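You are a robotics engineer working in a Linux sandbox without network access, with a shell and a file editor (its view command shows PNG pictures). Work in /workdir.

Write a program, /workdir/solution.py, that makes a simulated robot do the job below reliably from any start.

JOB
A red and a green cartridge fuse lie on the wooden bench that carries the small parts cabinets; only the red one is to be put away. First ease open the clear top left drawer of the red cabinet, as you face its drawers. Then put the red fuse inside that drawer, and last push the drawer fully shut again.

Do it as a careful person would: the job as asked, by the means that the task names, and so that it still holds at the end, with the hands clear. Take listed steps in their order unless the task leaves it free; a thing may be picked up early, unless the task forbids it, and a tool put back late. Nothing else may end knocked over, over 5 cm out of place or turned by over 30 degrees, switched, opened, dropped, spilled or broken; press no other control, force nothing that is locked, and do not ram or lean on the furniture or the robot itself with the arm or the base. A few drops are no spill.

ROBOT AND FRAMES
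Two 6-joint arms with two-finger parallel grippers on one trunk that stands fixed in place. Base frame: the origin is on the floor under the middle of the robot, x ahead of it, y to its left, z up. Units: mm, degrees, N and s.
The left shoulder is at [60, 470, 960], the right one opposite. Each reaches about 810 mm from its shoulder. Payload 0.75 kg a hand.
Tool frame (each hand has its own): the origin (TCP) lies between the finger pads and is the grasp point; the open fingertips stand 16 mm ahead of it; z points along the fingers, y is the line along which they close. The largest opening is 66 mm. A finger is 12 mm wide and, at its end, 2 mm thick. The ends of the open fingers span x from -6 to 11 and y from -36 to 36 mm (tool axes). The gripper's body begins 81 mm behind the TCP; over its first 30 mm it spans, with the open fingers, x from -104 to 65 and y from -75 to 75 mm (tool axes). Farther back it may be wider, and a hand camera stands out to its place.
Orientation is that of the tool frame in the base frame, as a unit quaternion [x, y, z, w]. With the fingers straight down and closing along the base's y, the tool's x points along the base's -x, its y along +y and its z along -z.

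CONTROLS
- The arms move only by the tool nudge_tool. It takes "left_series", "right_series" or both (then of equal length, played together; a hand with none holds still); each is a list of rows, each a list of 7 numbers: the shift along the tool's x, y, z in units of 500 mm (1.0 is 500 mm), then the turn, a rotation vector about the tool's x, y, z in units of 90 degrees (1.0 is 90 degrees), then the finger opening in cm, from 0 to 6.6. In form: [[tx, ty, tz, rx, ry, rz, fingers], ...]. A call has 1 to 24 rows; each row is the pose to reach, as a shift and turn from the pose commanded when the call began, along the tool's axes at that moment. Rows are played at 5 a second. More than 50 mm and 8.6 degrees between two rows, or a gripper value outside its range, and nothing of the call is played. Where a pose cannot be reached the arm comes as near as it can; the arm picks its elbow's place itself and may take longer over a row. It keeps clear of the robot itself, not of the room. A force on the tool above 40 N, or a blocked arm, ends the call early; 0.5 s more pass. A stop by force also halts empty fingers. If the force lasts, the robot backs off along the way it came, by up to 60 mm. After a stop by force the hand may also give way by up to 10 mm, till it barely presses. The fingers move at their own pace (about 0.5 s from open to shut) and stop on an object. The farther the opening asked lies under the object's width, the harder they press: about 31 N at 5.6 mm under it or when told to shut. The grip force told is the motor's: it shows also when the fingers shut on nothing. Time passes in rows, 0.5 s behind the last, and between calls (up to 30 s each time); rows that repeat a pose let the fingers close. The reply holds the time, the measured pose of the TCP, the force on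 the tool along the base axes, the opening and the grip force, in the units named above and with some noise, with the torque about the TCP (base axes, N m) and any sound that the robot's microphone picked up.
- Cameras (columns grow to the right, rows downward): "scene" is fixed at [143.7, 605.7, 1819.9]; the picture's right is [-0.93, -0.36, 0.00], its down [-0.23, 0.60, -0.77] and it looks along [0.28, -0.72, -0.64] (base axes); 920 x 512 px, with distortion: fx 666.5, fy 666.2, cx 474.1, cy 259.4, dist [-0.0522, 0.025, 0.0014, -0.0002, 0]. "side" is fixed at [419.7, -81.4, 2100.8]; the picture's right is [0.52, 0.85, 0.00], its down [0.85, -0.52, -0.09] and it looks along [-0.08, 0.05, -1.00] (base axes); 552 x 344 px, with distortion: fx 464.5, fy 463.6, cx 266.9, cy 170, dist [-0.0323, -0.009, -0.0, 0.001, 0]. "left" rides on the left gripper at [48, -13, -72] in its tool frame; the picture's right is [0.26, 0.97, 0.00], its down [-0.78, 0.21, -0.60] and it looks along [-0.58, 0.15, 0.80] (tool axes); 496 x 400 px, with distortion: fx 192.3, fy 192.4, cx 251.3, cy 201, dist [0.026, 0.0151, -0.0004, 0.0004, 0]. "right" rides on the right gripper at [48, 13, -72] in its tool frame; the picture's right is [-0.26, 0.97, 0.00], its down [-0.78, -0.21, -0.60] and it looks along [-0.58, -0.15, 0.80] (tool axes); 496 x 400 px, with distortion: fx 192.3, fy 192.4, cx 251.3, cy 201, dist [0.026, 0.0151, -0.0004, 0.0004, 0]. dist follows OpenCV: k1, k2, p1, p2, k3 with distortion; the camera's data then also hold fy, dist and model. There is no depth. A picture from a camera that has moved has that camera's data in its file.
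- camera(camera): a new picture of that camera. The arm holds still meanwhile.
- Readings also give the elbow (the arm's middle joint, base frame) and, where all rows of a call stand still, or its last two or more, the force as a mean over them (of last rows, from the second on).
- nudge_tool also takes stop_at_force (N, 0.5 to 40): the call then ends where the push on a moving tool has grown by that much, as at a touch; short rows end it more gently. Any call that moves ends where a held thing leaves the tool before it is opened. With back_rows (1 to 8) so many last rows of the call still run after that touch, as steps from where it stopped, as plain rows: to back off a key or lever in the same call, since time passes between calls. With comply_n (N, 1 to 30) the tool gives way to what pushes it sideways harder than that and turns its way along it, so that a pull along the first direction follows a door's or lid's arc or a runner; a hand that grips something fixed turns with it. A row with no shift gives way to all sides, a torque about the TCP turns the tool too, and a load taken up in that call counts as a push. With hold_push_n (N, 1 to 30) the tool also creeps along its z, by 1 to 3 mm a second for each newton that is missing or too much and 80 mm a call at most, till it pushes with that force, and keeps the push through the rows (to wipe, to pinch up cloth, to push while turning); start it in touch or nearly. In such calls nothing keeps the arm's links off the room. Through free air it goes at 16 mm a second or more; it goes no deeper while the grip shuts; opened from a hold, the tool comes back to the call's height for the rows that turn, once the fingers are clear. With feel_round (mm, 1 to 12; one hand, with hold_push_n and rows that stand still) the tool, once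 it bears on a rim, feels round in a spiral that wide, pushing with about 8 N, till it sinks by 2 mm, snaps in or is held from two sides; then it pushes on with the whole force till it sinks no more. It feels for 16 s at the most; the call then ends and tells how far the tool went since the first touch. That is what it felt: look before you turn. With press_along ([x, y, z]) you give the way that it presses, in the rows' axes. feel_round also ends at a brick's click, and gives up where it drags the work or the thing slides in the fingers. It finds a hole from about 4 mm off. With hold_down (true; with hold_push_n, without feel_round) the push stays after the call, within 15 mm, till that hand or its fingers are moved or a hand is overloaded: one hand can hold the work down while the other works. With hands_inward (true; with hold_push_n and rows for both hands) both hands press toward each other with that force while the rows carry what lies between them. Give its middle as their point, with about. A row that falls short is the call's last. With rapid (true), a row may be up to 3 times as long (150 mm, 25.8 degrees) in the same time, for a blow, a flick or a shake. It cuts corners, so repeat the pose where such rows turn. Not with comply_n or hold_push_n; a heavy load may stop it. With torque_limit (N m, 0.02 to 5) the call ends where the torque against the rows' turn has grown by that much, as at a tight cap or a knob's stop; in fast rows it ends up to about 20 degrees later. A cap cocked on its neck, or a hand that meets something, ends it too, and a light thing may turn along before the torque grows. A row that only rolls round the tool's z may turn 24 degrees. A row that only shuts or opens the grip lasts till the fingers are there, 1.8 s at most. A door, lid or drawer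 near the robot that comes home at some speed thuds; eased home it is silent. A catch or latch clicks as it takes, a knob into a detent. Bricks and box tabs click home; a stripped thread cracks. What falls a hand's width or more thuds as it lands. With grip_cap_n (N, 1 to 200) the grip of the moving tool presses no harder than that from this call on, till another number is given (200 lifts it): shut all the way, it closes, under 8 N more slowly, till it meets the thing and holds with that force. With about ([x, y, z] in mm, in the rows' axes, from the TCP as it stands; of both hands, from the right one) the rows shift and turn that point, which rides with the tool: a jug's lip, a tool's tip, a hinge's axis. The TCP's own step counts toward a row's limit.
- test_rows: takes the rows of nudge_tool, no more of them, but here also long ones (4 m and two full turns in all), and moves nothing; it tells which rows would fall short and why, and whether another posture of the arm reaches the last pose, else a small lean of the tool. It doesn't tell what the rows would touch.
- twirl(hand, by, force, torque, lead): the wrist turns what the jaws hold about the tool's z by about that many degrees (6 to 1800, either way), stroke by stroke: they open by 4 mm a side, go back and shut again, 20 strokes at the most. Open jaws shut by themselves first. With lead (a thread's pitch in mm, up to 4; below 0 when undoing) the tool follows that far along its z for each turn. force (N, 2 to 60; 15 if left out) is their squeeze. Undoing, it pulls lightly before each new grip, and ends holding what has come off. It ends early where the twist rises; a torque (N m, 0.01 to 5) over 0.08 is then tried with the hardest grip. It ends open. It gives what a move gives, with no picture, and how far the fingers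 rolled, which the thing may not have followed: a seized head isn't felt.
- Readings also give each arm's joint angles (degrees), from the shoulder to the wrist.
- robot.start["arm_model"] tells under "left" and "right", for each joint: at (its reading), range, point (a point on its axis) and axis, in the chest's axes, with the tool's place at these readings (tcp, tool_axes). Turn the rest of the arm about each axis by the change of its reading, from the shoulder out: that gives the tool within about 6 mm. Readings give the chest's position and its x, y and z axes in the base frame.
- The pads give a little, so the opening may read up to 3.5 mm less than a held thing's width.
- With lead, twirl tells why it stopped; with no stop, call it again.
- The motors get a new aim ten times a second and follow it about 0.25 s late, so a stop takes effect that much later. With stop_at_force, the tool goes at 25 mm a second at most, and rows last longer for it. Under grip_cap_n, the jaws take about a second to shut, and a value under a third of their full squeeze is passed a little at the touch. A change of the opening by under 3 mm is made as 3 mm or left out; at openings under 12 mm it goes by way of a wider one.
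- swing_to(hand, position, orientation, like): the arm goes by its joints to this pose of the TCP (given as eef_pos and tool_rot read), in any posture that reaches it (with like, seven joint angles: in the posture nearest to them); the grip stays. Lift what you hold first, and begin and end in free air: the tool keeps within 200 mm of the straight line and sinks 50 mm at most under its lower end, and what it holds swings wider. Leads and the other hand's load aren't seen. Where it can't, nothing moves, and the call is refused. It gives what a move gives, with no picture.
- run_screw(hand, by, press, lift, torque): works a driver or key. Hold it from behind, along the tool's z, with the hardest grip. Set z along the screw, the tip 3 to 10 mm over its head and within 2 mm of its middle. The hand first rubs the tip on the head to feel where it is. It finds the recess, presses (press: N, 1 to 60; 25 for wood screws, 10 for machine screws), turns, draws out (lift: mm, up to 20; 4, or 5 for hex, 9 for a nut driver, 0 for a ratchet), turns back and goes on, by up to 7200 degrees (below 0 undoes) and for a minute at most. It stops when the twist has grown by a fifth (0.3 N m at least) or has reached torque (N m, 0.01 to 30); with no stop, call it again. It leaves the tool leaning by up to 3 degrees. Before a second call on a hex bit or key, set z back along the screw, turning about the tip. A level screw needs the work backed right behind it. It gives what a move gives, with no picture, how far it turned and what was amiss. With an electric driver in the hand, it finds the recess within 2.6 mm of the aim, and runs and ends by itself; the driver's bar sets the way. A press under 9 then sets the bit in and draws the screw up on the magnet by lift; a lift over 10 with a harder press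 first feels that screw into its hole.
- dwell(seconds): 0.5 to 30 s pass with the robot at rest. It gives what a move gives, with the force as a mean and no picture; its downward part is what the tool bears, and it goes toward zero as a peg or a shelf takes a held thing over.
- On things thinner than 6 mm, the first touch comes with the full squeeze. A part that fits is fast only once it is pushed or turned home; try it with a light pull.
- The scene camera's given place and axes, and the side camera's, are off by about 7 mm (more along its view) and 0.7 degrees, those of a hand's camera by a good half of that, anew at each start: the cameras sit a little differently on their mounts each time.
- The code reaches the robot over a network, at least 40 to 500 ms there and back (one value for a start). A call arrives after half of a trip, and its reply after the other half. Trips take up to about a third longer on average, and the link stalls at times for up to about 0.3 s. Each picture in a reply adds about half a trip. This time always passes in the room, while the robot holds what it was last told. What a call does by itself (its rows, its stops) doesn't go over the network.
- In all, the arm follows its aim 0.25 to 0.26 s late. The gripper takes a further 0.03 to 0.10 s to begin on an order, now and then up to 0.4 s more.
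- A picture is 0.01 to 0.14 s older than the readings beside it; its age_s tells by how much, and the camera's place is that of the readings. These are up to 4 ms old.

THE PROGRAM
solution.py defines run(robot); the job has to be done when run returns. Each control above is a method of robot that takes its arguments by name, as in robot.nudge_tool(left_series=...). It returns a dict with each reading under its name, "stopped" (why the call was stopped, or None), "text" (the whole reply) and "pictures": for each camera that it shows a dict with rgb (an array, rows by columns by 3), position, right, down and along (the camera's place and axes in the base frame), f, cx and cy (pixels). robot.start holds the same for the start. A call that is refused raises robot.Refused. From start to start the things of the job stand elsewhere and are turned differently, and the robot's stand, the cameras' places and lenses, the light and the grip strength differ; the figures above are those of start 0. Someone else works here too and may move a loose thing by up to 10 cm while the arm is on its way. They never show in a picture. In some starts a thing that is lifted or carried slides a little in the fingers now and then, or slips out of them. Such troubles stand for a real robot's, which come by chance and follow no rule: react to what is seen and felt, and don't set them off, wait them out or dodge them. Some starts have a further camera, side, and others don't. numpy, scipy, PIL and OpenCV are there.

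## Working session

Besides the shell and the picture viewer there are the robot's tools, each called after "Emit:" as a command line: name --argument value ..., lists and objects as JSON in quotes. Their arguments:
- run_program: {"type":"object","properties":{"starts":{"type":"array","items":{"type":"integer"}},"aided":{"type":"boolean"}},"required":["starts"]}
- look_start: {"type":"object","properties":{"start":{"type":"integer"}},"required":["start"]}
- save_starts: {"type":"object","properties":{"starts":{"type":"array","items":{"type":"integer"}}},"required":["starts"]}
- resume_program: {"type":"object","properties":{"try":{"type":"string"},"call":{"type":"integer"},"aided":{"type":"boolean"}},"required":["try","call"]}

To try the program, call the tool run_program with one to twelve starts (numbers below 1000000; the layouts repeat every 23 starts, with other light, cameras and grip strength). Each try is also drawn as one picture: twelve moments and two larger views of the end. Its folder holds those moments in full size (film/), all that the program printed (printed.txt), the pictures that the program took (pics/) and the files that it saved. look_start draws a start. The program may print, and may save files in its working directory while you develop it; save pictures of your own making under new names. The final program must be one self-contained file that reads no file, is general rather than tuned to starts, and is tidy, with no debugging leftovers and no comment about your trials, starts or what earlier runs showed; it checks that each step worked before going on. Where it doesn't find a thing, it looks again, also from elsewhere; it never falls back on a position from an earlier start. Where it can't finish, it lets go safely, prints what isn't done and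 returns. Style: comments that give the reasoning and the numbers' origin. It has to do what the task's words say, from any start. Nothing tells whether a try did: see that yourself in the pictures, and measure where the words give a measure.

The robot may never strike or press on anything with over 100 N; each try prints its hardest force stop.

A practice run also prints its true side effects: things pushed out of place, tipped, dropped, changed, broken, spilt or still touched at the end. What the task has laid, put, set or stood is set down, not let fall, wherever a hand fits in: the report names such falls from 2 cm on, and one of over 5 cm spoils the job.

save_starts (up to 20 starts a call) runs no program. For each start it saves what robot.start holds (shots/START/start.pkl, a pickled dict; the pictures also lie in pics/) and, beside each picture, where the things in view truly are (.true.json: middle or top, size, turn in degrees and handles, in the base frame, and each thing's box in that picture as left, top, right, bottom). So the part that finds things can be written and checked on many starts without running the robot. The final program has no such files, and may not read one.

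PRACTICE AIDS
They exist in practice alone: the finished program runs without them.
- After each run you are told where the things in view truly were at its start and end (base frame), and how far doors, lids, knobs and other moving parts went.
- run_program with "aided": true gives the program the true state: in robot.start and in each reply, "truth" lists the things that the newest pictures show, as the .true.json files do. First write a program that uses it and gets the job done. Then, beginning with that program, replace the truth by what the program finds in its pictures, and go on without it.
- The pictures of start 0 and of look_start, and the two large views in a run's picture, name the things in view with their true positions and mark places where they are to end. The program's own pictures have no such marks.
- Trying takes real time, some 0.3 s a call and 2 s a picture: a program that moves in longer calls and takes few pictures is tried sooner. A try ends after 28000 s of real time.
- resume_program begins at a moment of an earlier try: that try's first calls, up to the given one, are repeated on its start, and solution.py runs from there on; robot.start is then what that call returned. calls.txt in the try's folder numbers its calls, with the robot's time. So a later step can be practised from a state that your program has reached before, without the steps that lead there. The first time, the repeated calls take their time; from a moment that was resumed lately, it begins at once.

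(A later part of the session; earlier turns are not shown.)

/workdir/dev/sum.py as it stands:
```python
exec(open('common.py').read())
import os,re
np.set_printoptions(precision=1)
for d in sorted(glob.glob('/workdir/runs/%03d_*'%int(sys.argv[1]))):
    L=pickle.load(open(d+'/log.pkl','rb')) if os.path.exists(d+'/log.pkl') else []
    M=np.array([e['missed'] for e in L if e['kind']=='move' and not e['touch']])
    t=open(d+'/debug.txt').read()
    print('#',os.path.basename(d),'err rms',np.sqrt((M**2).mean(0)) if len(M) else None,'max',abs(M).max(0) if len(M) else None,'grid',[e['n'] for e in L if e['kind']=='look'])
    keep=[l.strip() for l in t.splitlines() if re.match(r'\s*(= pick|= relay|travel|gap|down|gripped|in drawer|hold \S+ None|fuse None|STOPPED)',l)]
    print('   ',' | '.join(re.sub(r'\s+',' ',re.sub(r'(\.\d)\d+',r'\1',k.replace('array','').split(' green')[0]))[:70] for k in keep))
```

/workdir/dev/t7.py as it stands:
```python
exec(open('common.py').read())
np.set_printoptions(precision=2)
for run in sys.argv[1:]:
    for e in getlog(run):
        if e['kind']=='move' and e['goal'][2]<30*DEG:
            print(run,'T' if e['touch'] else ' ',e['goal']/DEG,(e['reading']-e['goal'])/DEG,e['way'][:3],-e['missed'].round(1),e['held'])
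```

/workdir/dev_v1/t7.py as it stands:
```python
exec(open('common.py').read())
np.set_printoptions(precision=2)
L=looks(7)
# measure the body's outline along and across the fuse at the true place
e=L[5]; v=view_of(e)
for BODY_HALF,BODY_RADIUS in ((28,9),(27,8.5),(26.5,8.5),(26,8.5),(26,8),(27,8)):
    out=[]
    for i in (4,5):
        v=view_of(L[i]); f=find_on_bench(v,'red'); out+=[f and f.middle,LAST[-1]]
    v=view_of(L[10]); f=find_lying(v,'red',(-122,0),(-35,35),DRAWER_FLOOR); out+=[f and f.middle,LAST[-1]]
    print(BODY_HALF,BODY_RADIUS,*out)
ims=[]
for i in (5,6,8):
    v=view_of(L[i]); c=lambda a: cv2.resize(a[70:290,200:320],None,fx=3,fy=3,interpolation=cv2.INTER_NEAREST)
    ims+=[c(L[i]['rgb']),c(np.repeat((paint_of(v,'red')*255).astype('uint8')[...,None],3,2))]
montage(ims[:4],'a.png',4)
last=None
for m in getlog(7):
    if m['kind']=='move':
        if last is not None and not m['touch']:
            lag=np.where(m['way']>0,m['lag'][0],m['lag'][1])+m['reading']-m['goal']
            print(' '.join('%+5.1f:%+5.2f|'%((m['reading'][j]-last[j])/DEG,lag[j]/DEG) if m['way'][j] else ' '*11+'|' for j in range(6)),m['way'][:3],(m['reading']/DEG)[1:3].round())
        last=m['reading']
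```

Emit:
run_program --starts '[119,122,125,127,130,135]'

```text
start 119: the program ran to its end; ended at 171 s after 72 calls; force stops 0; side effects: none; picture: runs/014_start119/film.png
truly, at the start (base frame, mm): top left connector cabinet drawer middle [563.0, -5.0, 1108.0], slid to 0.0 (shut 0.0, open 125.0); cartridge fuse middle [340.0, -60.0, 870.0], turned 26.0 degrees; top left terminal cabinet drawer middle [563.0, 445.0, 1108.0], slid to 0.0 (shut 0.0, open 125.0); second left terminal cabinet drawer middle [563.0, 445.0, 1035.0], slid to 0.0 (shut 0.0, open 125.0); top second terminal cabinet drawer middle [563.0, 348.0, 1108.0], slid to 0.0 (shut 0.0, open 125.0); wire nut middle [545.0, 366.0, 1030.0], turned 5.0 degrees; second second terminal cabinet drawer middle [563.0, 348.0, 1035.0], slid to 0.0 (shut 0.0, open 125.0); top right connector cabinet drawer middle [563.0, -296.0, 1108.0], slid to 0.0 (shut 0.0, open 125.0); third left terminal cabinet drawer middle [563.0, 445.0, 962.0], slid to 0.0 (shut 0.0, open 125.0); second right connector cabinet drawer middle [563.0, -296.0, 1035.0], slid to 0.0 (shut 0.0, open 125.0); top third terminal cabinet drawer middle [563.0, 251.0, 1108.0], slid to 0.0 (shut 0.0, open 125.0); third second terminal cabinet drawer middle [563.0, 348.0, 962.0], slid to 0.0 (shut 0.0, open 125.0); wire nut middle [557.0, 234.0, 1103.0], turned -3.0 degrees; second third terminal cabinet drawer middle [563.0, 251.0, 1035.0], slid to 0.0 (shut 0.0, open 125.0); wire nut middle [551.0, 234.0, 1030.0], turned -1.0 degrees; third right connector cabinet drawer middle [563.0, -296.0, 962.0], slid to 0.0 (shut 0.0, open 125.0)
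truly, at the end (base frame, mm): top left connector cabinet drawer middle [563.0, -5.0, 1108.0], slid to -0.0 (shut 0.0, open 125.0); cartridge fuse middle [558.0, 5.0, 1101.0], turned 22.0 degrees; top left terminal cabinet drawer middle [563.0, 445.0, 1108.0], slid to 0.0 (shut 0.0, open 125.0); second left terminal cabinet drawer middle [563.0, 445.0, 1035.0], slid to 0.0 (shut 0.0, open 125.0); top second terminal cabinet drawer middle [563.0, 348.0, 1108.0], slid to 0.0 (shut 0.0, open 125.0); wire nut middle [545.0, 366.0, 1030.0], turned 5.0 degrees; second second terminal cabinet drawer middle [563.0, 348.0, 1035.0], slid to 0.0 (shut 0.0, open 125.0); top right connector cabinet drawer middle [563.0, -296.0, 1108.0], slid to 0.0 (shut 0.0, open 125.0); third left terminal cabinet drawer middle [563.0, 445.0, 962.0], slid to 0.0 (shut 0.0, open 125.0); second right connector cabinet drawer middle [563.0, -296.0, 1035.0], slid to 0.0 (shut 0.0, open 125.0); top third terminal cabinet drawer middle [563.0, 251.0, 1108.0], slid to 0.0 (shut 0.0, open 125.0); third second terminal cabinet drawer middle [563.0, 348.0, 962.0], slid to 0.0 (shut 0.0, open 125.0); wire nut middle [557.0, 234.0, 1103.0], turned -3.0 degrees; second third terminal cabinet drawer middle [563.0, 251.0, 1035.0], slid to 0.0 (shut 0.0, open 125.0); wire nut middle [551.0, 234.0, 1030.0], turned -1.0 degrees; third right connector cabinet drawer middle [563.0, -296.0, 962.0], slid to 0.0 (shut 0.0, open 125.0)
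truly, parts that move: top left connector cabinet drawer slides from 0 (shut) to 125 (open) mm: 0 at the start, 0 to 121.5 on the way, -0 at the end; top left terminal cabinet drawer slides from 0 (shut) to 125 (open) mm: 0 at the start, 0 to 0 on the way, 0 at the end; second left terminal cabinet drawer slides from 0 (shut) to 125 (open) mm: 0 at the start, 0 to 0 on the way, 0 at the end; top second terminal cabinet drawer slides from 0 (shut) to 125 (open) mm: 0 at the start, 0 to 0 on the way, 0 at the end; second second terminal cabinet drawer slides from 0 (shut) to 125 (open) mm: 0 at the start, 0 to 0 on the way, 0 at the end; top right connector cabinet drawer slides from 0 (shut) to 125 (open) mm: 0 at the start, 0 to 0 on the way, 0 at the end; third left terminal cabinet drawer slides from 0 (shut) to 125 (open) mm: 0 at the start, 0 to 0 on the way, 0 at the end; second right connector cabinet drawer slides from 0 (shut) to 125 (open) mm: 0 at the start, 0 to 0 on the way, 0 at the end

start 122: the program ran to its end; ended at 154 s after 65 calls; force stops 1, the hardest at 40 N; side effects: none; picture: runs/014_start122/film.png
truly, at the start (base frame, mm): top left connector cabinet drawer middle [613.0, -5.0, 1108.0], slid to 0.0 (shut 0.0, open 125.0); cartridge fuse middle [394.0, 128.0, 870.0], turned 64.0 degrees; top left terminal cabinet drawer middle [613.0, 445.0, 1108.0], slid to 0.0 (shut 0.0, open 125.0); second left terminal cabinet drawer middle [613.0, 445.0, 1035.0], slid to 0.0 (shut 0.0, open 125.0); wire nut middle [595.0, 366.0, 1030.0], turned 5.0 degrees; top second terminal cabinet drawer middle [613.0, 348.0, 1108.0], slid to 0.0 (shut 0.0, open 125.0); second second terminal cabinet drawer middle [613.0,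 348.0, 1035.0], slid to 0.0 (shut 0.0, open 125.0); top right connector cabinet drawer middle [613.0, -296.0, 1108.0], slid to 0.0 (shut 0.0, open 125.0); third left terminal cabinet drawer middle [613.0, 445.0, 962.0], slid to 0.0 (shut 0.0, open 125.0); second right connector cabinet drawer middle [613.0, -296.0, 1035.0], slid to 0.0 (shut 0.0, open 125.0); wire nut middle [614.0, 268.0, 1103.0], turned -1.0 degrees; top third terminal cabinet drawer middle [613.0, 251.0, 1108.0], slid to 0.0 (shut 0.0, open 125.0); wire nut middle [612.0, 366.0, 957.0], turned 4.0 degrees; third second terminal cabinet drawer middle [613.0, 348.0, 962.0], slid to 0.0 (shut 0.0, open 125.0); wire nut middle [607.0, 234.0, 1103.0], turned -3.0 degrees; second third terminal cabinet drawer middle [613.0, 251.0, 1035.0], slid to 0.0 (shut 0.0, open 125.0)
truly, at the end (base frame, mm): top left connector cabinet drawer middle [613.0, -5.0, 1108.0], slid to -0.0 (shut 0.0, open 125.0); cartridge fuse middle [610.0, 7.0, 1101.0], turned 25.0 degrees; top left terminal cabinet drawer middle [613.0, 445.0, 1108.0], slid to 0.0 (shut 0.0, open 125.0); second left terminal cabinet drawer middle [613.0, 445.0, 1035.0], slid to 0.0 (shut 0.0, open 125.0); wire nut middle [595.0, 366.0, 1030.0], turned 5.0 degrees; top second terminal cabinet drawer middle [613.0, 348.0, 1108.0], slid to 0.0 (shut 0.0, open 125.0); second second terminal cabinet drawer middle [613.0, 348.0, 1035.0], slid to 0.0 (shut 0.0, open 125.0); top right connector cabinet drawer middle [613.0, -296.0, 1108.0], slid to 0.0 (shut 0.0, open 125.0); third left terminal cabinet drawer middle [613.0, 445.0, 962.0], slid to 0.0 (shut 0.0, open 125.0); second right connector cabinet drawer middle [613.0, -296.0, 1035.0], slid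 to 0.0 (shut 0.0, open 125.0); wire nut middle [614.0, 268.0, 1103.0], turned -1.0 degrees; top third terminal cabinet drawer middle [613.0, 251.0, 1108.0], slid to 0.0 (shut 0.0, open 125.0); wire nut middle [612.0, 366.0, 957.0], turned 4.0 degrees; third second terminal cabinet drawer middle [613.0, 348.0, 962.0], slid to 0.0 (shut 0.0, open 125.0); wire nut middle [607.0, 234.0, 1103.0], turned -3.0 degrees; second third terminal cabinet drawer middle [613.0, 251.0, 1035.0], slid to 0.0 (shut 0.0, open 125.0)
truly, parts that move: top left connector cabinet drawer slides from 0 (shut) to 125 (open) mm: 0 at the start, 0 to 122.3 on the way, -0 at the end; top left terminal cabinet drawer slides from 0 (shut) to 125 (open) mm: 0 at the start, 0 to 0 on the way, 0 at the end; second left terminal cabinet drawer slides from 0 (shut) to 125 (open) mm: 0 at the start, 0 to 0 on the way, 0 at the end; top second terminal cabinet drawer slides from 0 (shut) to 125 (open) mm: 0 at the start, 0 to 0 on the way, 0 at the end; second second terminal cabinet drawer slides from 0 (shut) to 125 (open) mm: 0 at the start, 0 to 0 on the way, 0 at the end; top right connector cabinet drawer slides from 0 (shut) to 125 (open) mm: 0 at the start, 0 to 0 on the way, 0 at the end; third left terminal cabinet drawer slides from 0 (shut) to 125 (open) mm: 0 at the start, 0 to 0 on the way, 0 at the end; second right connector cabinet drawer slides from 0 (shut) to 125 (open) mm: 0 at the start, 0 to 0 on the way, 0 at the end
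  STOPPED stopped in row 4 (right hand): the force on the tool passed its limit at 40 N (the readings are from after the stop); the commanded pose is now the measured one [-22.   1.   1.]

start 125: the program ran to its end; ended at 202 s after 74 calls; force stops 1, the hardest at 40 N; side effects: none; picture: runs/014_start125/film.png
truly, at the start (base frame, mm): top left connector cabinet drawer middle [563.0, -5.0, 1108.0], slid to 0.0 (shut 0.0, open 125.0); cartridge fuse middle [373.0, 25.0, 870.0], turned 70.0 degrees; top left terminal cabinet drawer middle [563.0, 445.0, 1108.0], slid to 0.0 (shut 0.0, open 125.0); second left terminal cabinet drawer middle [563.0, 445.0, 1035.0], slid to 0.0 (shut 0.0, open 125.0); top second terminal cabinet drawer middle [563.0, 348.0, 1108.0], slid to 0.0 (shut 0.0, open 125.0); wire nut middle [545.0, 366.0, 1030.0], turned 5.0 degrees; second second terminal cabinet drawer middle [563.0, 348.0, 1035.0], slid to 0.0 (shut 0.0, open 125.0); top right connector cabinet drawer middle [563.0, -296.0, 1108.0], slid to 0.0 (shut 0.0, open 125.0); third left terminal cabinet drawer middle [563.0, 445.0, 962.0], slid to 0.0 (shut 0.0, open 125.0); second right connector cabinet drawer middle [563.0, -296.0, 1035.0], slid to 0.0 (shut 0.0, open 125.0); top third terminal cabinet drawer middle [563.0, 251.0, 1108.0], slid to 0.0 (shut 0.0, open 125.0); third second terminal cabinet drawer middle [563.0, 348.0, 962.0], slid to 0.0 (shut 0.0, open 125.0); wire nut middle [557.0, 234.0, 1103.0], turned -3.0 degrees; second third terminal cabinet drawer middle [563.0, 251.0, 1035.0], slid to 0.0 (shut 0.0, open 125.0); wire nut middle [551.0, 234.0, 1030.0], turned -1.0 degrees; third right connector cabinet drawer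 middle [563.0, -296.0, 962.0], slid to 0.0 (shut 0.0, open 125.0)
truly, at the end (base frame, mm): top left connector cabinet drawer middle [563.0, -5.0, 1108.0], slid to -0.0 (shut 0.0, open 125.0); cartridge fuse middle [558.0, -12.0, 1101.0], turned 173.0 degrees; top left connector cabinet drawer inside top [565.0, -5.0, 1091.0], turned -90.0 degrees; top left terminal cabinet drawer middle [563.0, 445.0, 1108.0], slid to 0.0 (shut 0.0, open 125.0); second left terminal cabinet drawer middle [563.0, 445.0, 1035.0], slid to 0.0 (shut 0.0, open 125.0); top second terminal cabinet drawer middle [563.0, 348.0, 1108.0], slid to 0.0 (shut 0.0, open 125.0); second second terminal cabinet drawer middle [563.0, 348.0, 1035.0], slid to 0.0 (shut 0.0, open 125.0); top right connector cabinet drawer middle [563.0, -296.0, 1108.0], slid to 0.0 (shut 0.0, open 125.0); third left terminal cabinet drawer middle [563.0, 445.0, 962.0], slid to 0.0 (shut 0.0, open 125.0); second right connector cabinet drawer middle [563.0, -296.0, 1035.0], slid to 0.0 (shut 0.0, open 125.0); top third terminal cabinet drawer middle [563.0, 251.0, 1108.0], slid to 0.0 (shut 0.0, open 125.0); third second terminal cabinet drawer middle [563.0, 348.0, 962.0], slid to 0.0 (shut 0.0, open 125.0); second third terminal cabinet drawer middle [563.0, 251.0, 1035.0], slid to 0.0 (shut 0.0, open 125.0); third right connector cabinet drawer middle [563.0, -296.0, 962.0], slid to 0.0 (shut 0.0, open 125.0); bottom left terminal cabinet drawer middle [563.0, 445.0, 889.0], slid to 0.0 (shut 0.0, open 125.0); top third connector cabinet drawer middle [563.0, -199.0, 1108.0], slid to 0.0 (shut 0.0, open 125.0)
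truly, parts that move: top left connector cabinet drawer slides from 0 (shut) to 125 (open) mm: 0 at the start, 0 to 120.5 on the way, -0 at the end; top left terminal cabinet drawer slides from 0 (shut) to 125 (open) mm: 0 at the start, 0 to 0 on the way, 0 at the end; second left terminal cabinet drawer slides from 0 (shut) to 125 (open) mm: 0 at the start, 0 to 0 on the way, 0 at the end; top second terminal cabinet drawer slides from 0 (shut) to 125 (open) mm: 0 at the start, 0 to 0 on the way, 0 at the end; second second terminal cabinet drawer slides from 0 (shut) to 125 (open) mm: 0 at the start, 0 to 0 on the way, 0 at the end; top right connector cabinet drawer slides from 0 (shut) to 125 (open) mm: 0 at the start, 0 to 0 on the way, 0 at the end; third left terminal cabinet drawer slides from 0 (shut) to 125 (open) mm: 0 at the start, 0 to 0 on the way, 0 at the end; second right connector cabinet drawer slides from 0 (shut) to 125 (open) mm: 0 at the start, 0 to 0 on the way, 0 at the end
  STOPPED stopped in row 6 (left hand): the force on the tool passed its limit at 40 N (the readings are from after the stop); the commanded pose is now the measured one [-48.  -7.  -3.]

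start 127: the program ran to its end; ended at 171 s after 67 calls; force stops 0; side effects: none; picture: runs/014_start127/film.png
truly, at the start (base frame, mm): top left connector cabinet drawer middle [563.0, -5.0, 1108.0], slid to 0.0 (shut 0.0, open 125.0); cartridge fuse middle [414.0, 36.0, 870.0], turned 11.0 degrees; top left terminal cabinet drawer middle [563.0, 445.0, 1108.0], slid to 0.0 (shut 0.0, open 125.0); second left terminal cabinet drawer middle [563.0, 445.0, 1035.0], slid to 0.0 (shut 0.0, open 125.0); top second terminal cabinet drawer middle [563.0, 348.0, 1108.0], slid to 0.0 (shut 0.0, open 125.0); wire nut middle [545.0, 366.0, 1030.0], turned 5.0 degrees; second second terminal cabinet drawer middle [563.0, 348.0, 1035.0], slid to 0.0 (shut 0.0, open 125.0); top right connector cabinet drawer middle [563.0, -296.0, 1108.0], slid to 0.0 (shut 0.0, open 125.0); wire nut middle [562.0, 331.0, 1030.0], turned -2.0 degrees; third left terminal cabinet drawer middle [563.0, 445.0, 962.0], slid to 0.0 (shut 0.0, open 125.0); second right connector cabinet drawer middle [563.0, -296.0, 1035.0], slid to 0.0 (shut 0.0, open 125.0); top third terminal cabinet drawer middle [563.0, 251.0, 1108.0], slid to 0.0 (shut 0.0, open 125.0); third second terminal cabinet drawer middle [563.0, 348.0, 962.0], slid to 0.0 (shut 0.0, open 125.0); second third terminal cabinet drawer middle [563.0, 251.0, 1035.0], slid to 0.0 (shut 0.0, open 125.0); third right connector cabinet drawer middle [563.0, -296.0, 962.0], slid to 0.0 (shut 0.0, open 125.0); bottom left terminal cabinet drawer middle [563.0, 445.0, 889.0], slid to 0.0 (shut 0.0, open 125.0)
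truly, at the end (base frame, mm): top left connector cabinet drawer middle [563.0, -5.0, 1108.0], slid to -0.0 (shut 0.0, open 125.0); cartridge fuse middle [562.0, -6.0, 1101.0], turned -17.0 degrees; top left terminal cabinet drawer middle [563.0, 445.0, 1108.0], slid to 0.0 (shut 0.0, open 125.0); second left terminal cabinet drawer middle [563.0, 445.0, 1035.0], slid to 0.0 (shut 0.0, open 125.0); top second terminal cabinet drawer middle [563.0, 348.0, 1108.0], slid to 0.0 (shut 0.0, open 125.0); second second terminal cabinet drawer middle [563.0, 348.0, 1035.0], slid to 0.0 (shut 0.0, open 125.0); top right connector cabinet drawer middle [563.0, -296.0, 1108.0], slid to 0.0 (shut 0.0, open 125.0); third left terminal cabinet drawer middle [563.0, 445.0, 962.0], slid to 0.0 (shut 0.0, open 125.0); second right connector cabinet drawer middle [563.0, -296.0, 1035.0], slid to 0.0 (shut 0.0, open 125.0); top third terminal cabinet drawer middle [563.0, 251.0, 1108.0], slid to 0.0 (shut 0.0, open 125.0); third second terminal cabinet drawer middle [563.0, 348.0, 962.0], slid to 0.0 (shut 0.0, open 125.0); second third terminal cabinet drawer middle [563.0, 251.0, 1035.0], slid to 0.0 (shut 0.0, open 125.0); third right connector cabinet drawer middle [563.0, -296.0, 962.0], slid to 0.0 (shut 0.0, open 125.0); bottom left terminal cabinet drawer middle [563.0, 445.0, 889.0], slid to 0.0 (shut 0.0, open 125.0); top third connector cabinet drawer middle [563.0, -199.0, 1108.0], slid to 0.0 (shut 0.0, open 125.0); third third terminal cabinet drawer middle [563.0, 251.0, 962.0], slid to 0.0 (shut 0.0, open 125.0)
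truly, parts that move: top left connector cabinet drawer slides from 0 (shut) to 125 (open) mm: 0 at the start, 0 to 121.6 on the way, -0 at the end; top left terminal cabinet drawer slides from 0 (shut) to 125 (open) mm: 0 at the start, 0 to 0 on the way, 0 at the end; second left terminal cabinet drawer slides from 0 (shut) to 125 (open) mm: 0 at the start, 0 to 0 on the way, 0 at the end; top second terminal cabinet drawer slides from 0 (shut) to 125 (open) mm: 0 at the start, 0 to 0 on the way, 0 at the end; second second terminal cabinet drawer slides from 0 (shut) to 125 (open) mm: 0 at the start, 0 to 0 on the way, 0 at the end; top right connector cabinet drawer slides from 0 (shut) to 125 (open) mm: 0 at the start, 0 to 0 on the way, 0 at the end; third left terminal cabinet drawer slides from 0 (shut) to 125 (open) mm: 0 at the start, 0 to 0 on the way, 0 at the end; second right connector cabinet drawer slides from 0 (shut) to 125 (open) mm: 0 at the start, 0 to 0 on the way, 0 at the end

start 130: the program ran to its end; ended at 170 s after 66 calls; force stops 1, the hardest at 40 N; side effects: none; picture: runs/014_start130/film.png
truly, at the start (base frame, mm): top left connector cabinet drawer middle [613.0, -55.0, 1108.0], slid to 0.0 (shut 0.0, open 125.0); cartridge fuse middle [396.0, -28.0, 870.0], turned 72.0 degrees; wire nut middle [601.0, -363.0, 1103.0], turned 2.0 degrees; top left terminal cabinet drawer middle [613.0, 395.0, 1108.0], slid to 0.0 (shut 0.0, open 125.0); wire nut middle [603.0, -328.0, 1103.0], turned 3.0 degrees; top right connector cabinet drawer middle [613.0, -346.0, 1108.0], slid to 0.0 (shut 0.0, open 125.0); wire nut middle [597.0, -363.0, 1030.0], turned -4.0 degrees; second left terminal cabinet drawer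 middle [613.0, 395.0, 1035.0], slid to 0.0 (shut 0.0, open 125.0); second right connector cabinet drawer middle [613.0, -346.0, 1035.0], slid to 0.0 (shut 0.0, open 125.0); top second terminal cabinet drawer middle [613.0, 298.0, 1108.0], slid to 0.0 (shut 0.0, open 125.0); wire nut middle [610.0, -329.0, 1030.0], turned -5.0 degrees; third left terminal cabinet drawer middle [613.0, 395.0, 962.0], slid to 0.0 (shut 0.0, open 125.0); second second terminal cabinet drawer middle [613.0, 298.0, 1035.0], slid to 0.0 (shut 0.0, open 125.0); top third connector cabinet drawer middle [613.0, -249.0, 1108.0], slid to 0.0 (shut 0.0, open 125.0); third right connector cabinet drawer middle [613.0, -346.0, 962.0], slid to 0.0 (shut 0.0, open 125.0); second third connector cabinet drawer middle [613.0, -249.0, 1035.0], slid to 0.0 (shut 0.0, open 125.0)
truly, at the end (base frame, mm): top left connector cabinet drawer middle [613.0, -55.0, 1108.0], slid to -0.0 (shut 0.0, open 125.0); cartridge fuse middle [608.0, -49.0, 1101.0], turned 5.0 degrees; top left terminal cabinet drawer middle [613.0, 395.0, 1108.0], slid to 0.0 (shut 0.0, open 125.0); top right connector cabinet drawer middle [613.0, -346.0, 1108.0], slid to 0.0 (shut 0.0, open 125.0); second left terminal cabinet drawer middle [613.0, 395.0, 1035.0], slid to 0.0 (shut 0.0, open 125.0); second right connector cabinet drawer middle [613.0, -346.0, 1035.0], slid to 0.0 (shut 0.0, open 125.0); top second terminal cabinet drawer middle [613.0, 298.0, 1108.0], slid to 0.0 (shut 0.0, open 125.0); third left terminal cabinet drawer middle [613.0, 395.0, 962.0], slid to 0.0 (shut 0.0, open 125.0); second second terminal cabinet drawer middle [613.0, 298.0, 1035.0], slid to 0.0 (shut 0.0, open 125.0); top third connector cabinet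 drawer middle [613.0, -249.0, 1108.0], slid to 0.0 (shut 0.0, open 125.0); third right connector cabinet drawer middle [613.0, -346.0, 962.0], slid to 0.0 (shut 0.0, open 125.0); second third connector cabinet drawer middle [613.0, -249.0, 1035.0], slid to 0.0 (shut 0.0, open 125.0); third second terminal cabinet drawer middle [613.0, 298.0, 962.0], slid to 0.0 (shut 0.0, open 125.0); top third terminal cabinet drawer middle [613.0, 201.0, 1108.0], slid to 0.0 (shut 0.0, open 125.0); bottom left terminal cabinet drawer middle [613.0, 395.0, 889.0], slid to 0.0 (shut 0.0, open 125.0); cartridge fuse middle [440.0, 184.0, 870.0], turned -180.0 degrees
truly, parts that move: top left connector cabinet drawer slides from 0 (shut) to 125 (open) mm: 0 at the start, 0 to 121.2 on the way, -0 at the end; top left terminal cabinet drawer slides from 0 (shut) to 125 (open) mm: 0 at the start, 0 to 0 on the way, 0 at the end; top right connector cabinet drawer slides from 0 (shut) to 125 (open) mm: 0 at the start, 0 to 0 on the way, 0 at the end; second left terminal cabinet drawer slides from 0 (shut) to 125 (open) mm: 0 at the start, 0 to 0 on the way, 0 at the end; second right connector cabinet drawer slides from 0 (shut) to 125 (open) mm: 0 at the start, 0 to 0 on the way, 0 at the end; top second terminal cabinet drawer slides from 0 (shut) to 125 (open) mm: 0 at the start, 0 to 0 on the way, 0 at the end; third left terminal cabinet drawer slides from 0 (shut) to 125 (open) mm: 0 at the start, 0 to 0 on the way, 0 at the end; second second terminal cabinet drawer slides from 0 (shut) to 125 (open) mm: 0 at the start, 0 to 0 on the way, 0 at the end
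  STOPPED stopped in row 4 (right hand): the force on the tool passed its limit at 40 N (the readings are from after the stop); the commanded pose is now the measured one [-20.   1.   1.]

start 135: the program ran to its end; ended at 152 s after 65 calls; force stops 0; side effects: none; picture: runs/014_start135/film.png
truly, at the start (base frame, mm): top left connector cabinet drawer middle [563.0, -5.0, 1108.0], slid to 0.0 (shut 0.0, open 125.0); cartridge fuse middle [384.0, -27.0, 870.0], turned -1.0 degrees; top left terminal cabinet drawer middle [563.0, 445.0, 1108.0], slid to 0.0 (shut 0.0, open 125.0); second left terminal cabinet drawer middle [563.0, 445.0, 1035.0], slid to 0.0 (shut 0.0, open 125.0); top second terminal cabinet drawer middle [563.0, 348.0, 1108.0], slid to 0.0 (shut 0.0, open 125.0); wire nut middle [545.0, 366.0, 1030.0], turned 5.0 degrees; second second terminal cabinet drawer middle [563.0, 348.0, 1035.0], slid to 0.0 (shut 0.0, open 125.0); top right connector cabinet drawer middle [563.0, -296.0, 1108.0], slid to 0.0 (shut 0.0, open 125.0); third left terminal cabinet drawer middle [563.0, 445.0, 962.0], slid to 0.0 (shut 0.0, open 125.0); second right connector cabinet drawer middle [563.0, -296.0, 1035.0], slid to 0.0 (shut 0.0, open 125.0); top third terminal cabinet drawer middle [563.0, 251.0, 1108.0], slid to 0.0 (shut 0.0, open 125.0); third second terminal cabinet drawer middle [563.0, 348.0, 962.0], slid to 0.0 (shut 0.0, open 125.0); second third terminal cabinet drawer middle [563.0, 251.0, 1035.0], slid to 0.0 (shut 0.0, open 125.0); wire nut middle [551.0, 234.0, 1030.0], turned -1.0 degrees; third right connector cabinet drawer middle [563.0, -296.0, 962.0], slid to 0.0 (shut 0.0, open 125.0); bottom left terminal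 cabinet drawer middle [563.0, 445.0, 889.0], slid to 0.0 (shut 0.0, open 125.0)
truly, at the end (base frame, mm): top left connector cabinet drawer middle [563.0, -5.0, 1108.0], slid to -0.0 (shut 0.0, open 125.0); cartridge fuse middle [559.0, -12.0, 1101.0], turned -6.0 degrees; top left terminal cabinet drawer middle [563.0, 445.0, 1108.0], slid to 0.0 (shut 0.0, open 125.0); second left terminal cabinet drawer middle [563.0, 445.0, 1035.0], slid to 0.0 (shut 0.0, open 125.0); top second terminal cabinet drawer middle [563.0, 348.0, 1108.0], slid to 0.0 (shut 0.0, open 125.0); second second terminal cabinet drawer middle [563.0, 348.0, 1035.0], slid to 0.0 (shut 0.0, open 125.0); top right connector cabinet drawer middle [563.0, -296.0, 1108.0], slid to 0.0 (shut 0.0, open 125.0); third left terminal cabinet drawer middle [563.0, 445.0, 962.0], slid to 0.0 (shut 0.0, open 125.0); second right connector cabinet drawer middle [563.0, -296.0, 1035.0], slid to 0.0 (shut 0.0, open 125.0); top third terminal cabinet drawer middle [563.0, 251.0, 1108.0], slid to 0.0 (shut 0.0, open 125.0); third second terminal cabinet drawer middle [563.0, 348.0, 962.0], slid to 0.0 (shut 0.0, open 125.0); second third terminal cabinet drawer middle [563.0, 251.0, 1035.0], slid to 0.0 (shut 0.0, open 125.0); third right connector cabinet drawer middle [563.0, -296.0, 962.0], slid to 0.0 (shut 0.0, open 125.0); bottom left terminal cabinet drawer middle [563.0, 445.0, 889.0], slid to 0.0 (shut 0.0, open 125.0); top third connector cabinet drawer middle [563.0, -199.0, 1108.0], slid to 0.0 (shut 0.0, open 125.0); third third terminal cabinet drawer middle [563.0, 251.0, 962.0], slid to 0.0 (shut 0.0, open 125.0)
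truly, parts that move: top left connector cabinet drawer slides from 0 (shut) to 125 (open) mm: 0 at the start, 0 to 122.4 on the way, -0 at the end; top left terminal cabinet drawer slides from 0 (shut) to 125 (open) mm: 0 at the start, 0 to 0 on the way, 0 at the end; second left terminal cabinet drawer slides from 0 (shut) to 125 (open) mm: 0 at the start, 0 to 0 on the way, 0 at the end; top second terminal cabinet drawer slides from 0 (shut) to 125 (open) mm: 0 at the start, 0 to 0 on the way, 0 at the end; second second terminal cabinet drawer slides from 0 (shut) to 125 (open) mm: 0 at the start, 0 to 0 on the way, 0 at the end; top right connector cabinet drawer slides from 0 (shut) to 125 (open) mm: 0 at the start, 0 to 0 on the way, 0 at the end; third left terminal cabinet drawer slides from 0 (shut) to 125 (open) mm: 0 at the start, 0 to 0 on the way, 0 at the end; second right connector cabinet drawer slides from 0 (shut) to 125 (open) mm: 0 at the start, 0 to 0 on the way, 0 at the end
```

```bash
cd /workdir/dev; python sum.py 14 | cut -c1-520; for s in 122 130 135; do echo "## $s"; sed -n '/== shut/,$p' ../runs/014_start$s/debug.txt | grep -E "move T|STOP" | sed 's/trim[^]]*\]//; s/the force on.*limit//' | cut -c1-150 ; done; echo; grep -B7 -A1 STOPPED ../runs/014_start125/debug.txt | sed 's/trim[^]]*\]//; s/the force on.*limit//'| cut -c1-160
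```

```text
# 014_start119 err rms [1.1 1.6 3.3] max [ 2.2  5.9 11.2] grid [232, 129, 121, 53, 0, 0, 0, 0, 62, 0, 32, 151, 137, 104, 92]
    fuse None [(0.4, 0.3, False)] | travel 2.6 121.1 2.6 | = pick right True [-140.5 -52.9 -248. ] [24.9 37.6 -0.2] | gripped 16.6 [0.5 0.2 0.2] | down [-0.8 -2.3 2.9] | in drawer (([-54.3, 8.6, -26.2]), 22) [(0.8, 0.3, True)] | gap -1.2 True
# 014_start122 err rms [0.7 0.7 1.6] max [1.2 1.5 4.8] grid [237, 44, 25, 29, 0, 0, 0, 62, 47, 32, 90, 69, 0, 29]
    fuse None [(0.4, 0.4, True)] | travel 3.1 121.7 2.6 | = pick right True [-137.8 122.2 -249.7] [63.7 38. 0. ] | gripped 16.5 [1.6 0.9 4.3] | down [-1.1 -1.5 8.3] | in drawer (([-53.4, 9.4, -24.2]), 24) [(0.6, 0.4, True)] | STOPPED stopped in row 4 (right hand): the force on the tool passed it | gap 2.2 True
# 014_start125 err rms [0.8 0.7 1.4] max [2.  1.3 3.5] grid [247, 235, 74, 56, 48, 0, 0, 0, 0, 69, 55, 43, 114, 109, 48, 44]
    travel 3.5 120.1 2.4 | = pick left True [-124.6 28.2 -247.8] [251.1 35.6 5.9] | gripped 16.4 [ 1.8 -1.8 1.9] | STOPPED stopped in row 6 (left hand): the force on the tool passed its | down [-2.1 0.7 2.7] | in drawer (([-53.3, -8.5, -23.2]), 173) [(0.9, 0.3, True)] | gap -0.3 True
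# 014_start127 err rms [0.3 0.7 2.1] max [0.8 1.2 3.4] grid [233, 176, 76, 57, 132, 0, 37, 34, 47, 35, 113, 95, 47, 48]
    travel 2.7 118.5 2.7 | = pick left True [ -58.1 51.9 -248.7] [11.4 38. 0. ] | gripped 16.7 [ 0.8 -1.9 0.4] | down [-1.1 3.2 8.4] | in drawer (([-50.8, -3.3, -22. ]), -17) [(1.0, 0.6, True)] | gap 2.6 True
# 014_start130 err rms [0.5 0.7 1.2] max [0.9 1.4 2.7] grid [177, 139, 111, 37, 0, 0, 43, 33, 0, 158, 148, 95, 100]
    travel 2.8 121.4 2.6 | = pick right True [-141.5 39. -249.5] [71.5 38.4 0.1] | gripped 16.6 [2.1 0.4 4.8] | hold 16.6 None [(0.5, 0.9, True)] | down [0.3 0.1 0.8] | in drawer (([-53.8, 3.5, -22.4]), 5) [(0.6, 0.7, True)] | STOPPED stopped in row 4 (right hand): the force on the tool passed it | gap 0.5 True
# 014_start135 err rms [0.4 1.5 2.7] max [1.1 2.7 4.9] grid [187, 280, 89, 62, 64, 0, 0, 68, 55, 39, 123, 111, 43, 41]
    travel 2.0 121.7 2.7 | = pick left True [-111.4 -24.5 -251.1] [-2.1 38. 0. ] | gripped 16.7 [-0.4 -1.4 1.7] | down [-0.8 -0.7 -0.8] | in drawer (([-54.7, -9.2, -24.4]), -5) [(0.9, 0.8, True)] | gap 0.4 True
## 122
    move T [-39.7   0.4   0.3] err [-0.7  0.4  0.3]  [-1.  1. -1.] F [-2.4 -0.7 -3.4] bend 46
    move T [-21.8   0.5  -0.1] err [-0.8  0.4 -0.1]  [-1.  1. -1.] F [-1.4 -2.9 -2.5] bend 42
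    move T [-21.6   1.1   0.5] err [-2.6  1.   0.2]  [-1.  1. -1.] F [ 0.6  5.2 -1.3] bend 42
  STOPPED stopped in row 4 (right hand):   [-21.7   1.2   0.6] [-1.8 -0.2 -0.2] [ 61.8 -37.9  41.8 -95.3  61.4  -0.4]
    move T [-71.4  -0.1   0.3] err [-0.1 -0.1  0.3]  [ 1. -1.  1.] F [ 6.9 17.1  3.7] bend 53
## 130
    move T [-39.2   0.6   0.3] err [-0.2  0.7  0.6]  [-1.  1. -1.] F [2.4 2.3 0.6] bend 64
    move T [-21.1   0.1  -0.9] err [-0.1  0.1 -0.9]  [-1.  1. -1.] F [-0.1 -0.6 -1.8] bend 61
    move T [-19.9   0.1   0.9] err [-0.9  0.1  0.8]  [-1.  1. -1.] F [-5.3 -6.  -2.4] bend 61
    move T [-19.7   0.4   0.8] err [-2.7  0.4  0.6]  [-1.  1. -1.] F [-10.2  -6.7  -3.6] bend 61
  STOPPED stopped in row 4 (right hand):   [-20.2   0.8   0.8] [-1.9 -1.8 -0.9] [  57.3  -48.3   60.3  -97.    60.1 -160.6]
    move T [-70.   -0.2   1.4] err [-0.4 -0.2  1.4]  [ 1. -1.  1.] F [-2.2 -3.3 -2.6] bend 70
## 135
    move T [-39.6  -0.6   0.7] err [-0.6 -0.6  0.9]  [ 1.  1. -1.] F [  3. -10.   1.] bend 55
    move T [-21.4   0.2   0.8] err [-0.3  0.2  0.8]  [ 1.  1. -1.] F [ 1.  -2.6 -0.5] bend 53
    move T [-18.8  -0.2   1.2] err [ 0.3 -0.2  1.2]  [ 1.  1. -1.] F [ 1.6 -2.4 -1. ] bend 53
    move T [-18.6  -0.3   1.2] err [-1.5 -0.3  1.1]  [ 1.  1. -1.] F [-1.  -4.1  0.5] bend 53
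    move T [-18.3  -0.6   1.2] err [-3.3 -0.7  1. ]  [ 1.  1. -1.] F [-5.5 -2.   0.1] bend 52
    move T [-69.2   0.3   0.8] err [0.3 0.3 0.8]  [-1. -1.  1.] F [-3.9 12.  -4.1] bend 60

  drawer plan left [-46.8  -6.9  -5.3] [-6.3 46.6 -2.3] cost 75 gap 3.0 strain 0.0 fall 11.2
    move T [-57.2  -8.5  21.2] err [-0.5 -1.4  0.5]  [ 1.  1. -1.] F [  6.6 -13.6   7.7] bend 22
  look 10 left 55 at [-57.3  -8.6  19.9] jump [ 0.8  0.  -1.2] [-0.   0.1  0. ] off [ 0.5 -0.2  0.  -1.1  0.2 -1.6]
  hold 16.1 (array([-7.3,  0.4,  1.8]), array([49.6, -2.4, 28. ])) [(0.92, 0.77, True)]
    move T [-51.1  -7.6   5.8] err [-0.4 -0.8 -1.9]  [1. 1. 1.] F [ 2.5 -5.7  1.2] bend 23
    move T [-48.2  -7.    0.1] err [-1.4 -0.1  0.4]  [ 1.  1. -1.] F [ 2.7 -4.3  1.5] bend 18
    move T [-48.2  -7.4   0.8] err [-1.2 -0.3  3.8]  [ 0. -1.  1.] F [ 3.1 -6.6  3.1] bend 18
  STOPPED stopped in row 6 (left hand):  a [-48.2  -7.2  -3.3] [-3.4  6.7 -4.2] [-63.1 -39.6  20.2  37.8  79.8 127.8]
  down [-2.1  0.7  2.7]
```

```bash
cd /workdir/dev; for s in 122 127 119; do echo "## $s"; grep -B9 "  down" ../runs/014_start$s/debug.txt | grep -v look | sed 's/trim[^]]*\]//; s/the force on.*limit//'| cut -c1-130; python t7.py 14:$s | grep " T " | cut -c8-140; done
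```

```text
## 122
  hold 16.5 (array([-8.2, -0.1,  2.9]), array([39.9,  0.4, 40.7])) [(0.69, 1.0, True)]
  drawer plan right [-51.1   7.1   0.5] [ 8.7 52.6  1.9] cost 184 gap 0.8 strain 0.8 fall 14.2
    move T [-58.5   6.5  31.8] err [-1.4 -1.7  5.3]  [-1.  1. -1.] F [ 5.2 12.1  7.8] bend 22
  hold 16.5 (array([-8.3, -0.1,  3.1]), array([39.7,  0.5, 40.9])) [(0.7, 0.99, True)]
    move T [-50.4   8.3  14.3] err [-0.8  0.8  0.8]  [-1.  1. -1.] F [-1.5 -3.4 -5.8] bend 20
    move T [-50.8   6.    7.2] err [ 0.3 -1.2  1.7]  [-1.  1. -1.] F [ 1.8  1.1 -0.7] bend 12
    move T [-52.7   3.9   8.5] err [-1.4 -3.2  5.6]  [ 0. -1.  1.] F [-1.  -2.  -1.5] bend 16
    move T [-52.2   5.6   8.8] err [-1.  -1.6  8.2]  [ 0. -1.  1.] F [ 8.4 15.2  8.8] bend 15
  down [-1.1 -1.5  8.3]
T [  60.37  -40.83   22.08  -44.63   69.   -132.95] [ 0.05 -0.49 -0.05 -0.02  0.21  0.03] [-1.  1. -1.] [-1.4 -1.7  5.3] True
T [  60.42  -38.62   20.62  -46.31   69.97 -131.75] [ 0.11  0.31 -0.74  0.09  0.37 -0.11] [-1.  1. -1.] [-0.8  0.8  0.8] True
T [  59.75  -35.02   12.97  -41.46   75.53 -136.71] [-0.01  0.5  -1.28 -0.12  0.79 -0.27] [-1.  1. -1.] [ 0.3 -1.2  1.7] True
T [  59.75  -35.73   14.82  -41.66   74.62 -135.99] [-0.02 -1.01  0.83 -0.06  0.06  0.21] [ 0. -1.  1.] [-1.4 -3.2  5.6] True
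T [  59.75  -36.34   16.46  -41.85   73.8  -135.32] [ 0.01 -0.22 -1.05  0.13  0.53 -0.32] [ 0. -1.  1.] [-1.  -1.6  8.2] True
T [  61.08  -45.65   25.05  -48.25   62.58 -133.63] [ 0.02 -0.5   0.31 -0.09  0.02 -0.11] [ 0. -1. -1.] [-1.1 -1.8  3.3] False
## 127
    move  [-54.6  -6.7  70.4] err [-0.1  0.8 -3.2]  [0. 0. 0.] F [  6.4 -15.3   7.6] bend 26
    move  [-54.6  -6.7  70.4] err [-0.1  0.8 -3.2]  [0. 0. 0.] F [  5.7 -12.5   6.8] bend 26
    move T [-50.   -8.3  18.9] err [ 0.  -0.4 -2.8]  [ 1.  1. -1.] F [ 1.5 -3.  -1.5] bend 24
  hold 16.7 (array([-8.5,  0.5,  2.9]), array([45.2,  0.3, 34.7])) [(0.84, 0.71, True)]
    move T [-47.8  -7.    6.6] err [ 0.4  0.5 -2.1]  [ 1.  1. -1.] F [  9.1 -21.8  10.9] bend 23
    move T [-47.3  -6.2  -1.6] err [-0.3  0.7 -2.3]  [ 1.  1. -1.] F [-1.6  1.7 -4.9] bend 18
    move T [-48.6  -4.6   3.4] err [-1.4  2.6  5.5]  [ 0. -1.  1.] F [-6.9 13.9 -8.2] bend 20
    move T [-48.   -4.    4.1] err [-1.   3.4  8.3]  [ 0. -1.  1.] F [ -8.6  19.2 -10.8] bend 19
  down [-1.1  3.2  8.4]
T [-64.7  -42.87  23.13  42.28  74.48 127.67] [-0.03 -0.01  0.52  0.11 -0.19 -0.24] [ 1.  1. -1.] [ 0.  -0.4 -2.8] True
T [-64.81 -41.35  22.15  42.52  76.1  125.71] [ 0.07 -0.2   0.69 -0.02 -0.25 -0.15] [ 1.  1. -1.] [ 0.4  0.5 -2.1] True
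T [-63.99 -38.16  16.1   39.23  80.37 128.3 ] [ 0.02 -0.95  2.2   0.06 -0.97 -0.64] [ 1.  1. -1.] [-0.3  0.7 -2.3] True
T [-63.99 -38.73  17.67  39.23  79.55 127.71] [-0.03 -1.61  2.09  0.23 -0.9  -0.7 ] [ 0. -1.  1.] [-1.4  2.6  5.5] True
T [-63.99 -39.24  19.11  39.41  78.78 127.17] [ 0.07 -0.86  0.02 -0.11  0.27 -0.02] [ 0. -1.  1.] [-1.   3.4  8.3] True
T [-66.15 -46.98  24.48  47.36  69.74 128.14] [ 0.18 -0.55  0.72  0.05 -0.2  -0.57] [-1. -1.  0.] [0.8 2.6 1.3] False
## 119
    move  [-60.6   9.3  68.2] err [-0.8  0.7 -3.4]  [0. 0. 0.] F [ 0.  -3.7 -6. ] bend 24
    move  [-60.7   9.2  68.7] err [-0.9  0.6 -2.9]  [0. 0. 0.] F [-0.4 -2.1 -5.6] bend 25
    move T [-57.9  10.4  15.6] err [-0.5  0.8 -4.1]  [-1.  1. -1.] F [ 1.   2.3 -2.4] bend 25
  hold 16.6 (array([-9.3,  0.1,  1.8]), array([41.8,  0.7, 38.8])) [(0.73, 0.83, True)]
    move T [-55.1   9.    5.2] err [-1.3 -0.5 -1.4]  [-1.  1. -1.] F [ -7.1 -11.8 -11. ] bend 23
    move T [-49.5   8.9  -3.5] err [-0.1 -0.2 -2.2]  [-1.  1. -1.] F [ 9.7 17.4  7.8] bend 21
    move T [-51.2   6.7  -2.7] err [-1.6 -2.6  1.4]  [ 0. -1.  1.] F [ -9.1 -18.  -13.5] bend 24
    move T [-50.2   6.8  -3.5] err [-0.8 -2.3  2.9]  [ 0. -1.  1.] F [10.1 17.8  9.5] bend 24
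  down [-0.8 -2.3  2.9]
T [  62.33  -44.54   24.03  -33.3    76.92 -129.71] [ 0.1   0.06  0.59 -0.1  -0.17  0.21] [-1.  1. -1.] [-0.5  0.8 -4.1] True
T [  61.93  -42.64   22.42  -32.76   78.52 -128.94] [ 0.04 -0.41  0.87  0.13 -0.18  0.26] [-1.  1. -1.] [-1.3 -0.5 -1.4] True
T [  61.39  -40.86   20.22  -32.04   79.97 -128.94] [ 0.03 -0.09  0.55 -0.11 -0.15  0.32] [-1.  1. -1.] [-0.1 -0.2 -2.2] True
T [  61.39  -41.31   21.54  -32.04   79.22 -128.39] [ 0.05 -1.23  1.99 -0.21 -0.64  0.76] [ 0. -1.  1.] [-1.6 -2.6  1.4] True
T [  61.39  -41.71   22.78  -32.2    78.51 -127.94] [ 0.01 -0.76  0.86 -0.19 -0.17  0.51] [ 0. -1.  1.] [-0.8 -2.3  2.9] True
T [  63.28  -48.16   24.11  -37.01   72.7  -130.34] [-0.08 -0.23 -0.89 -0.04  0.41 -0.07] [-1. -1. -1.] [-0.  -2.7  7.7] False
```

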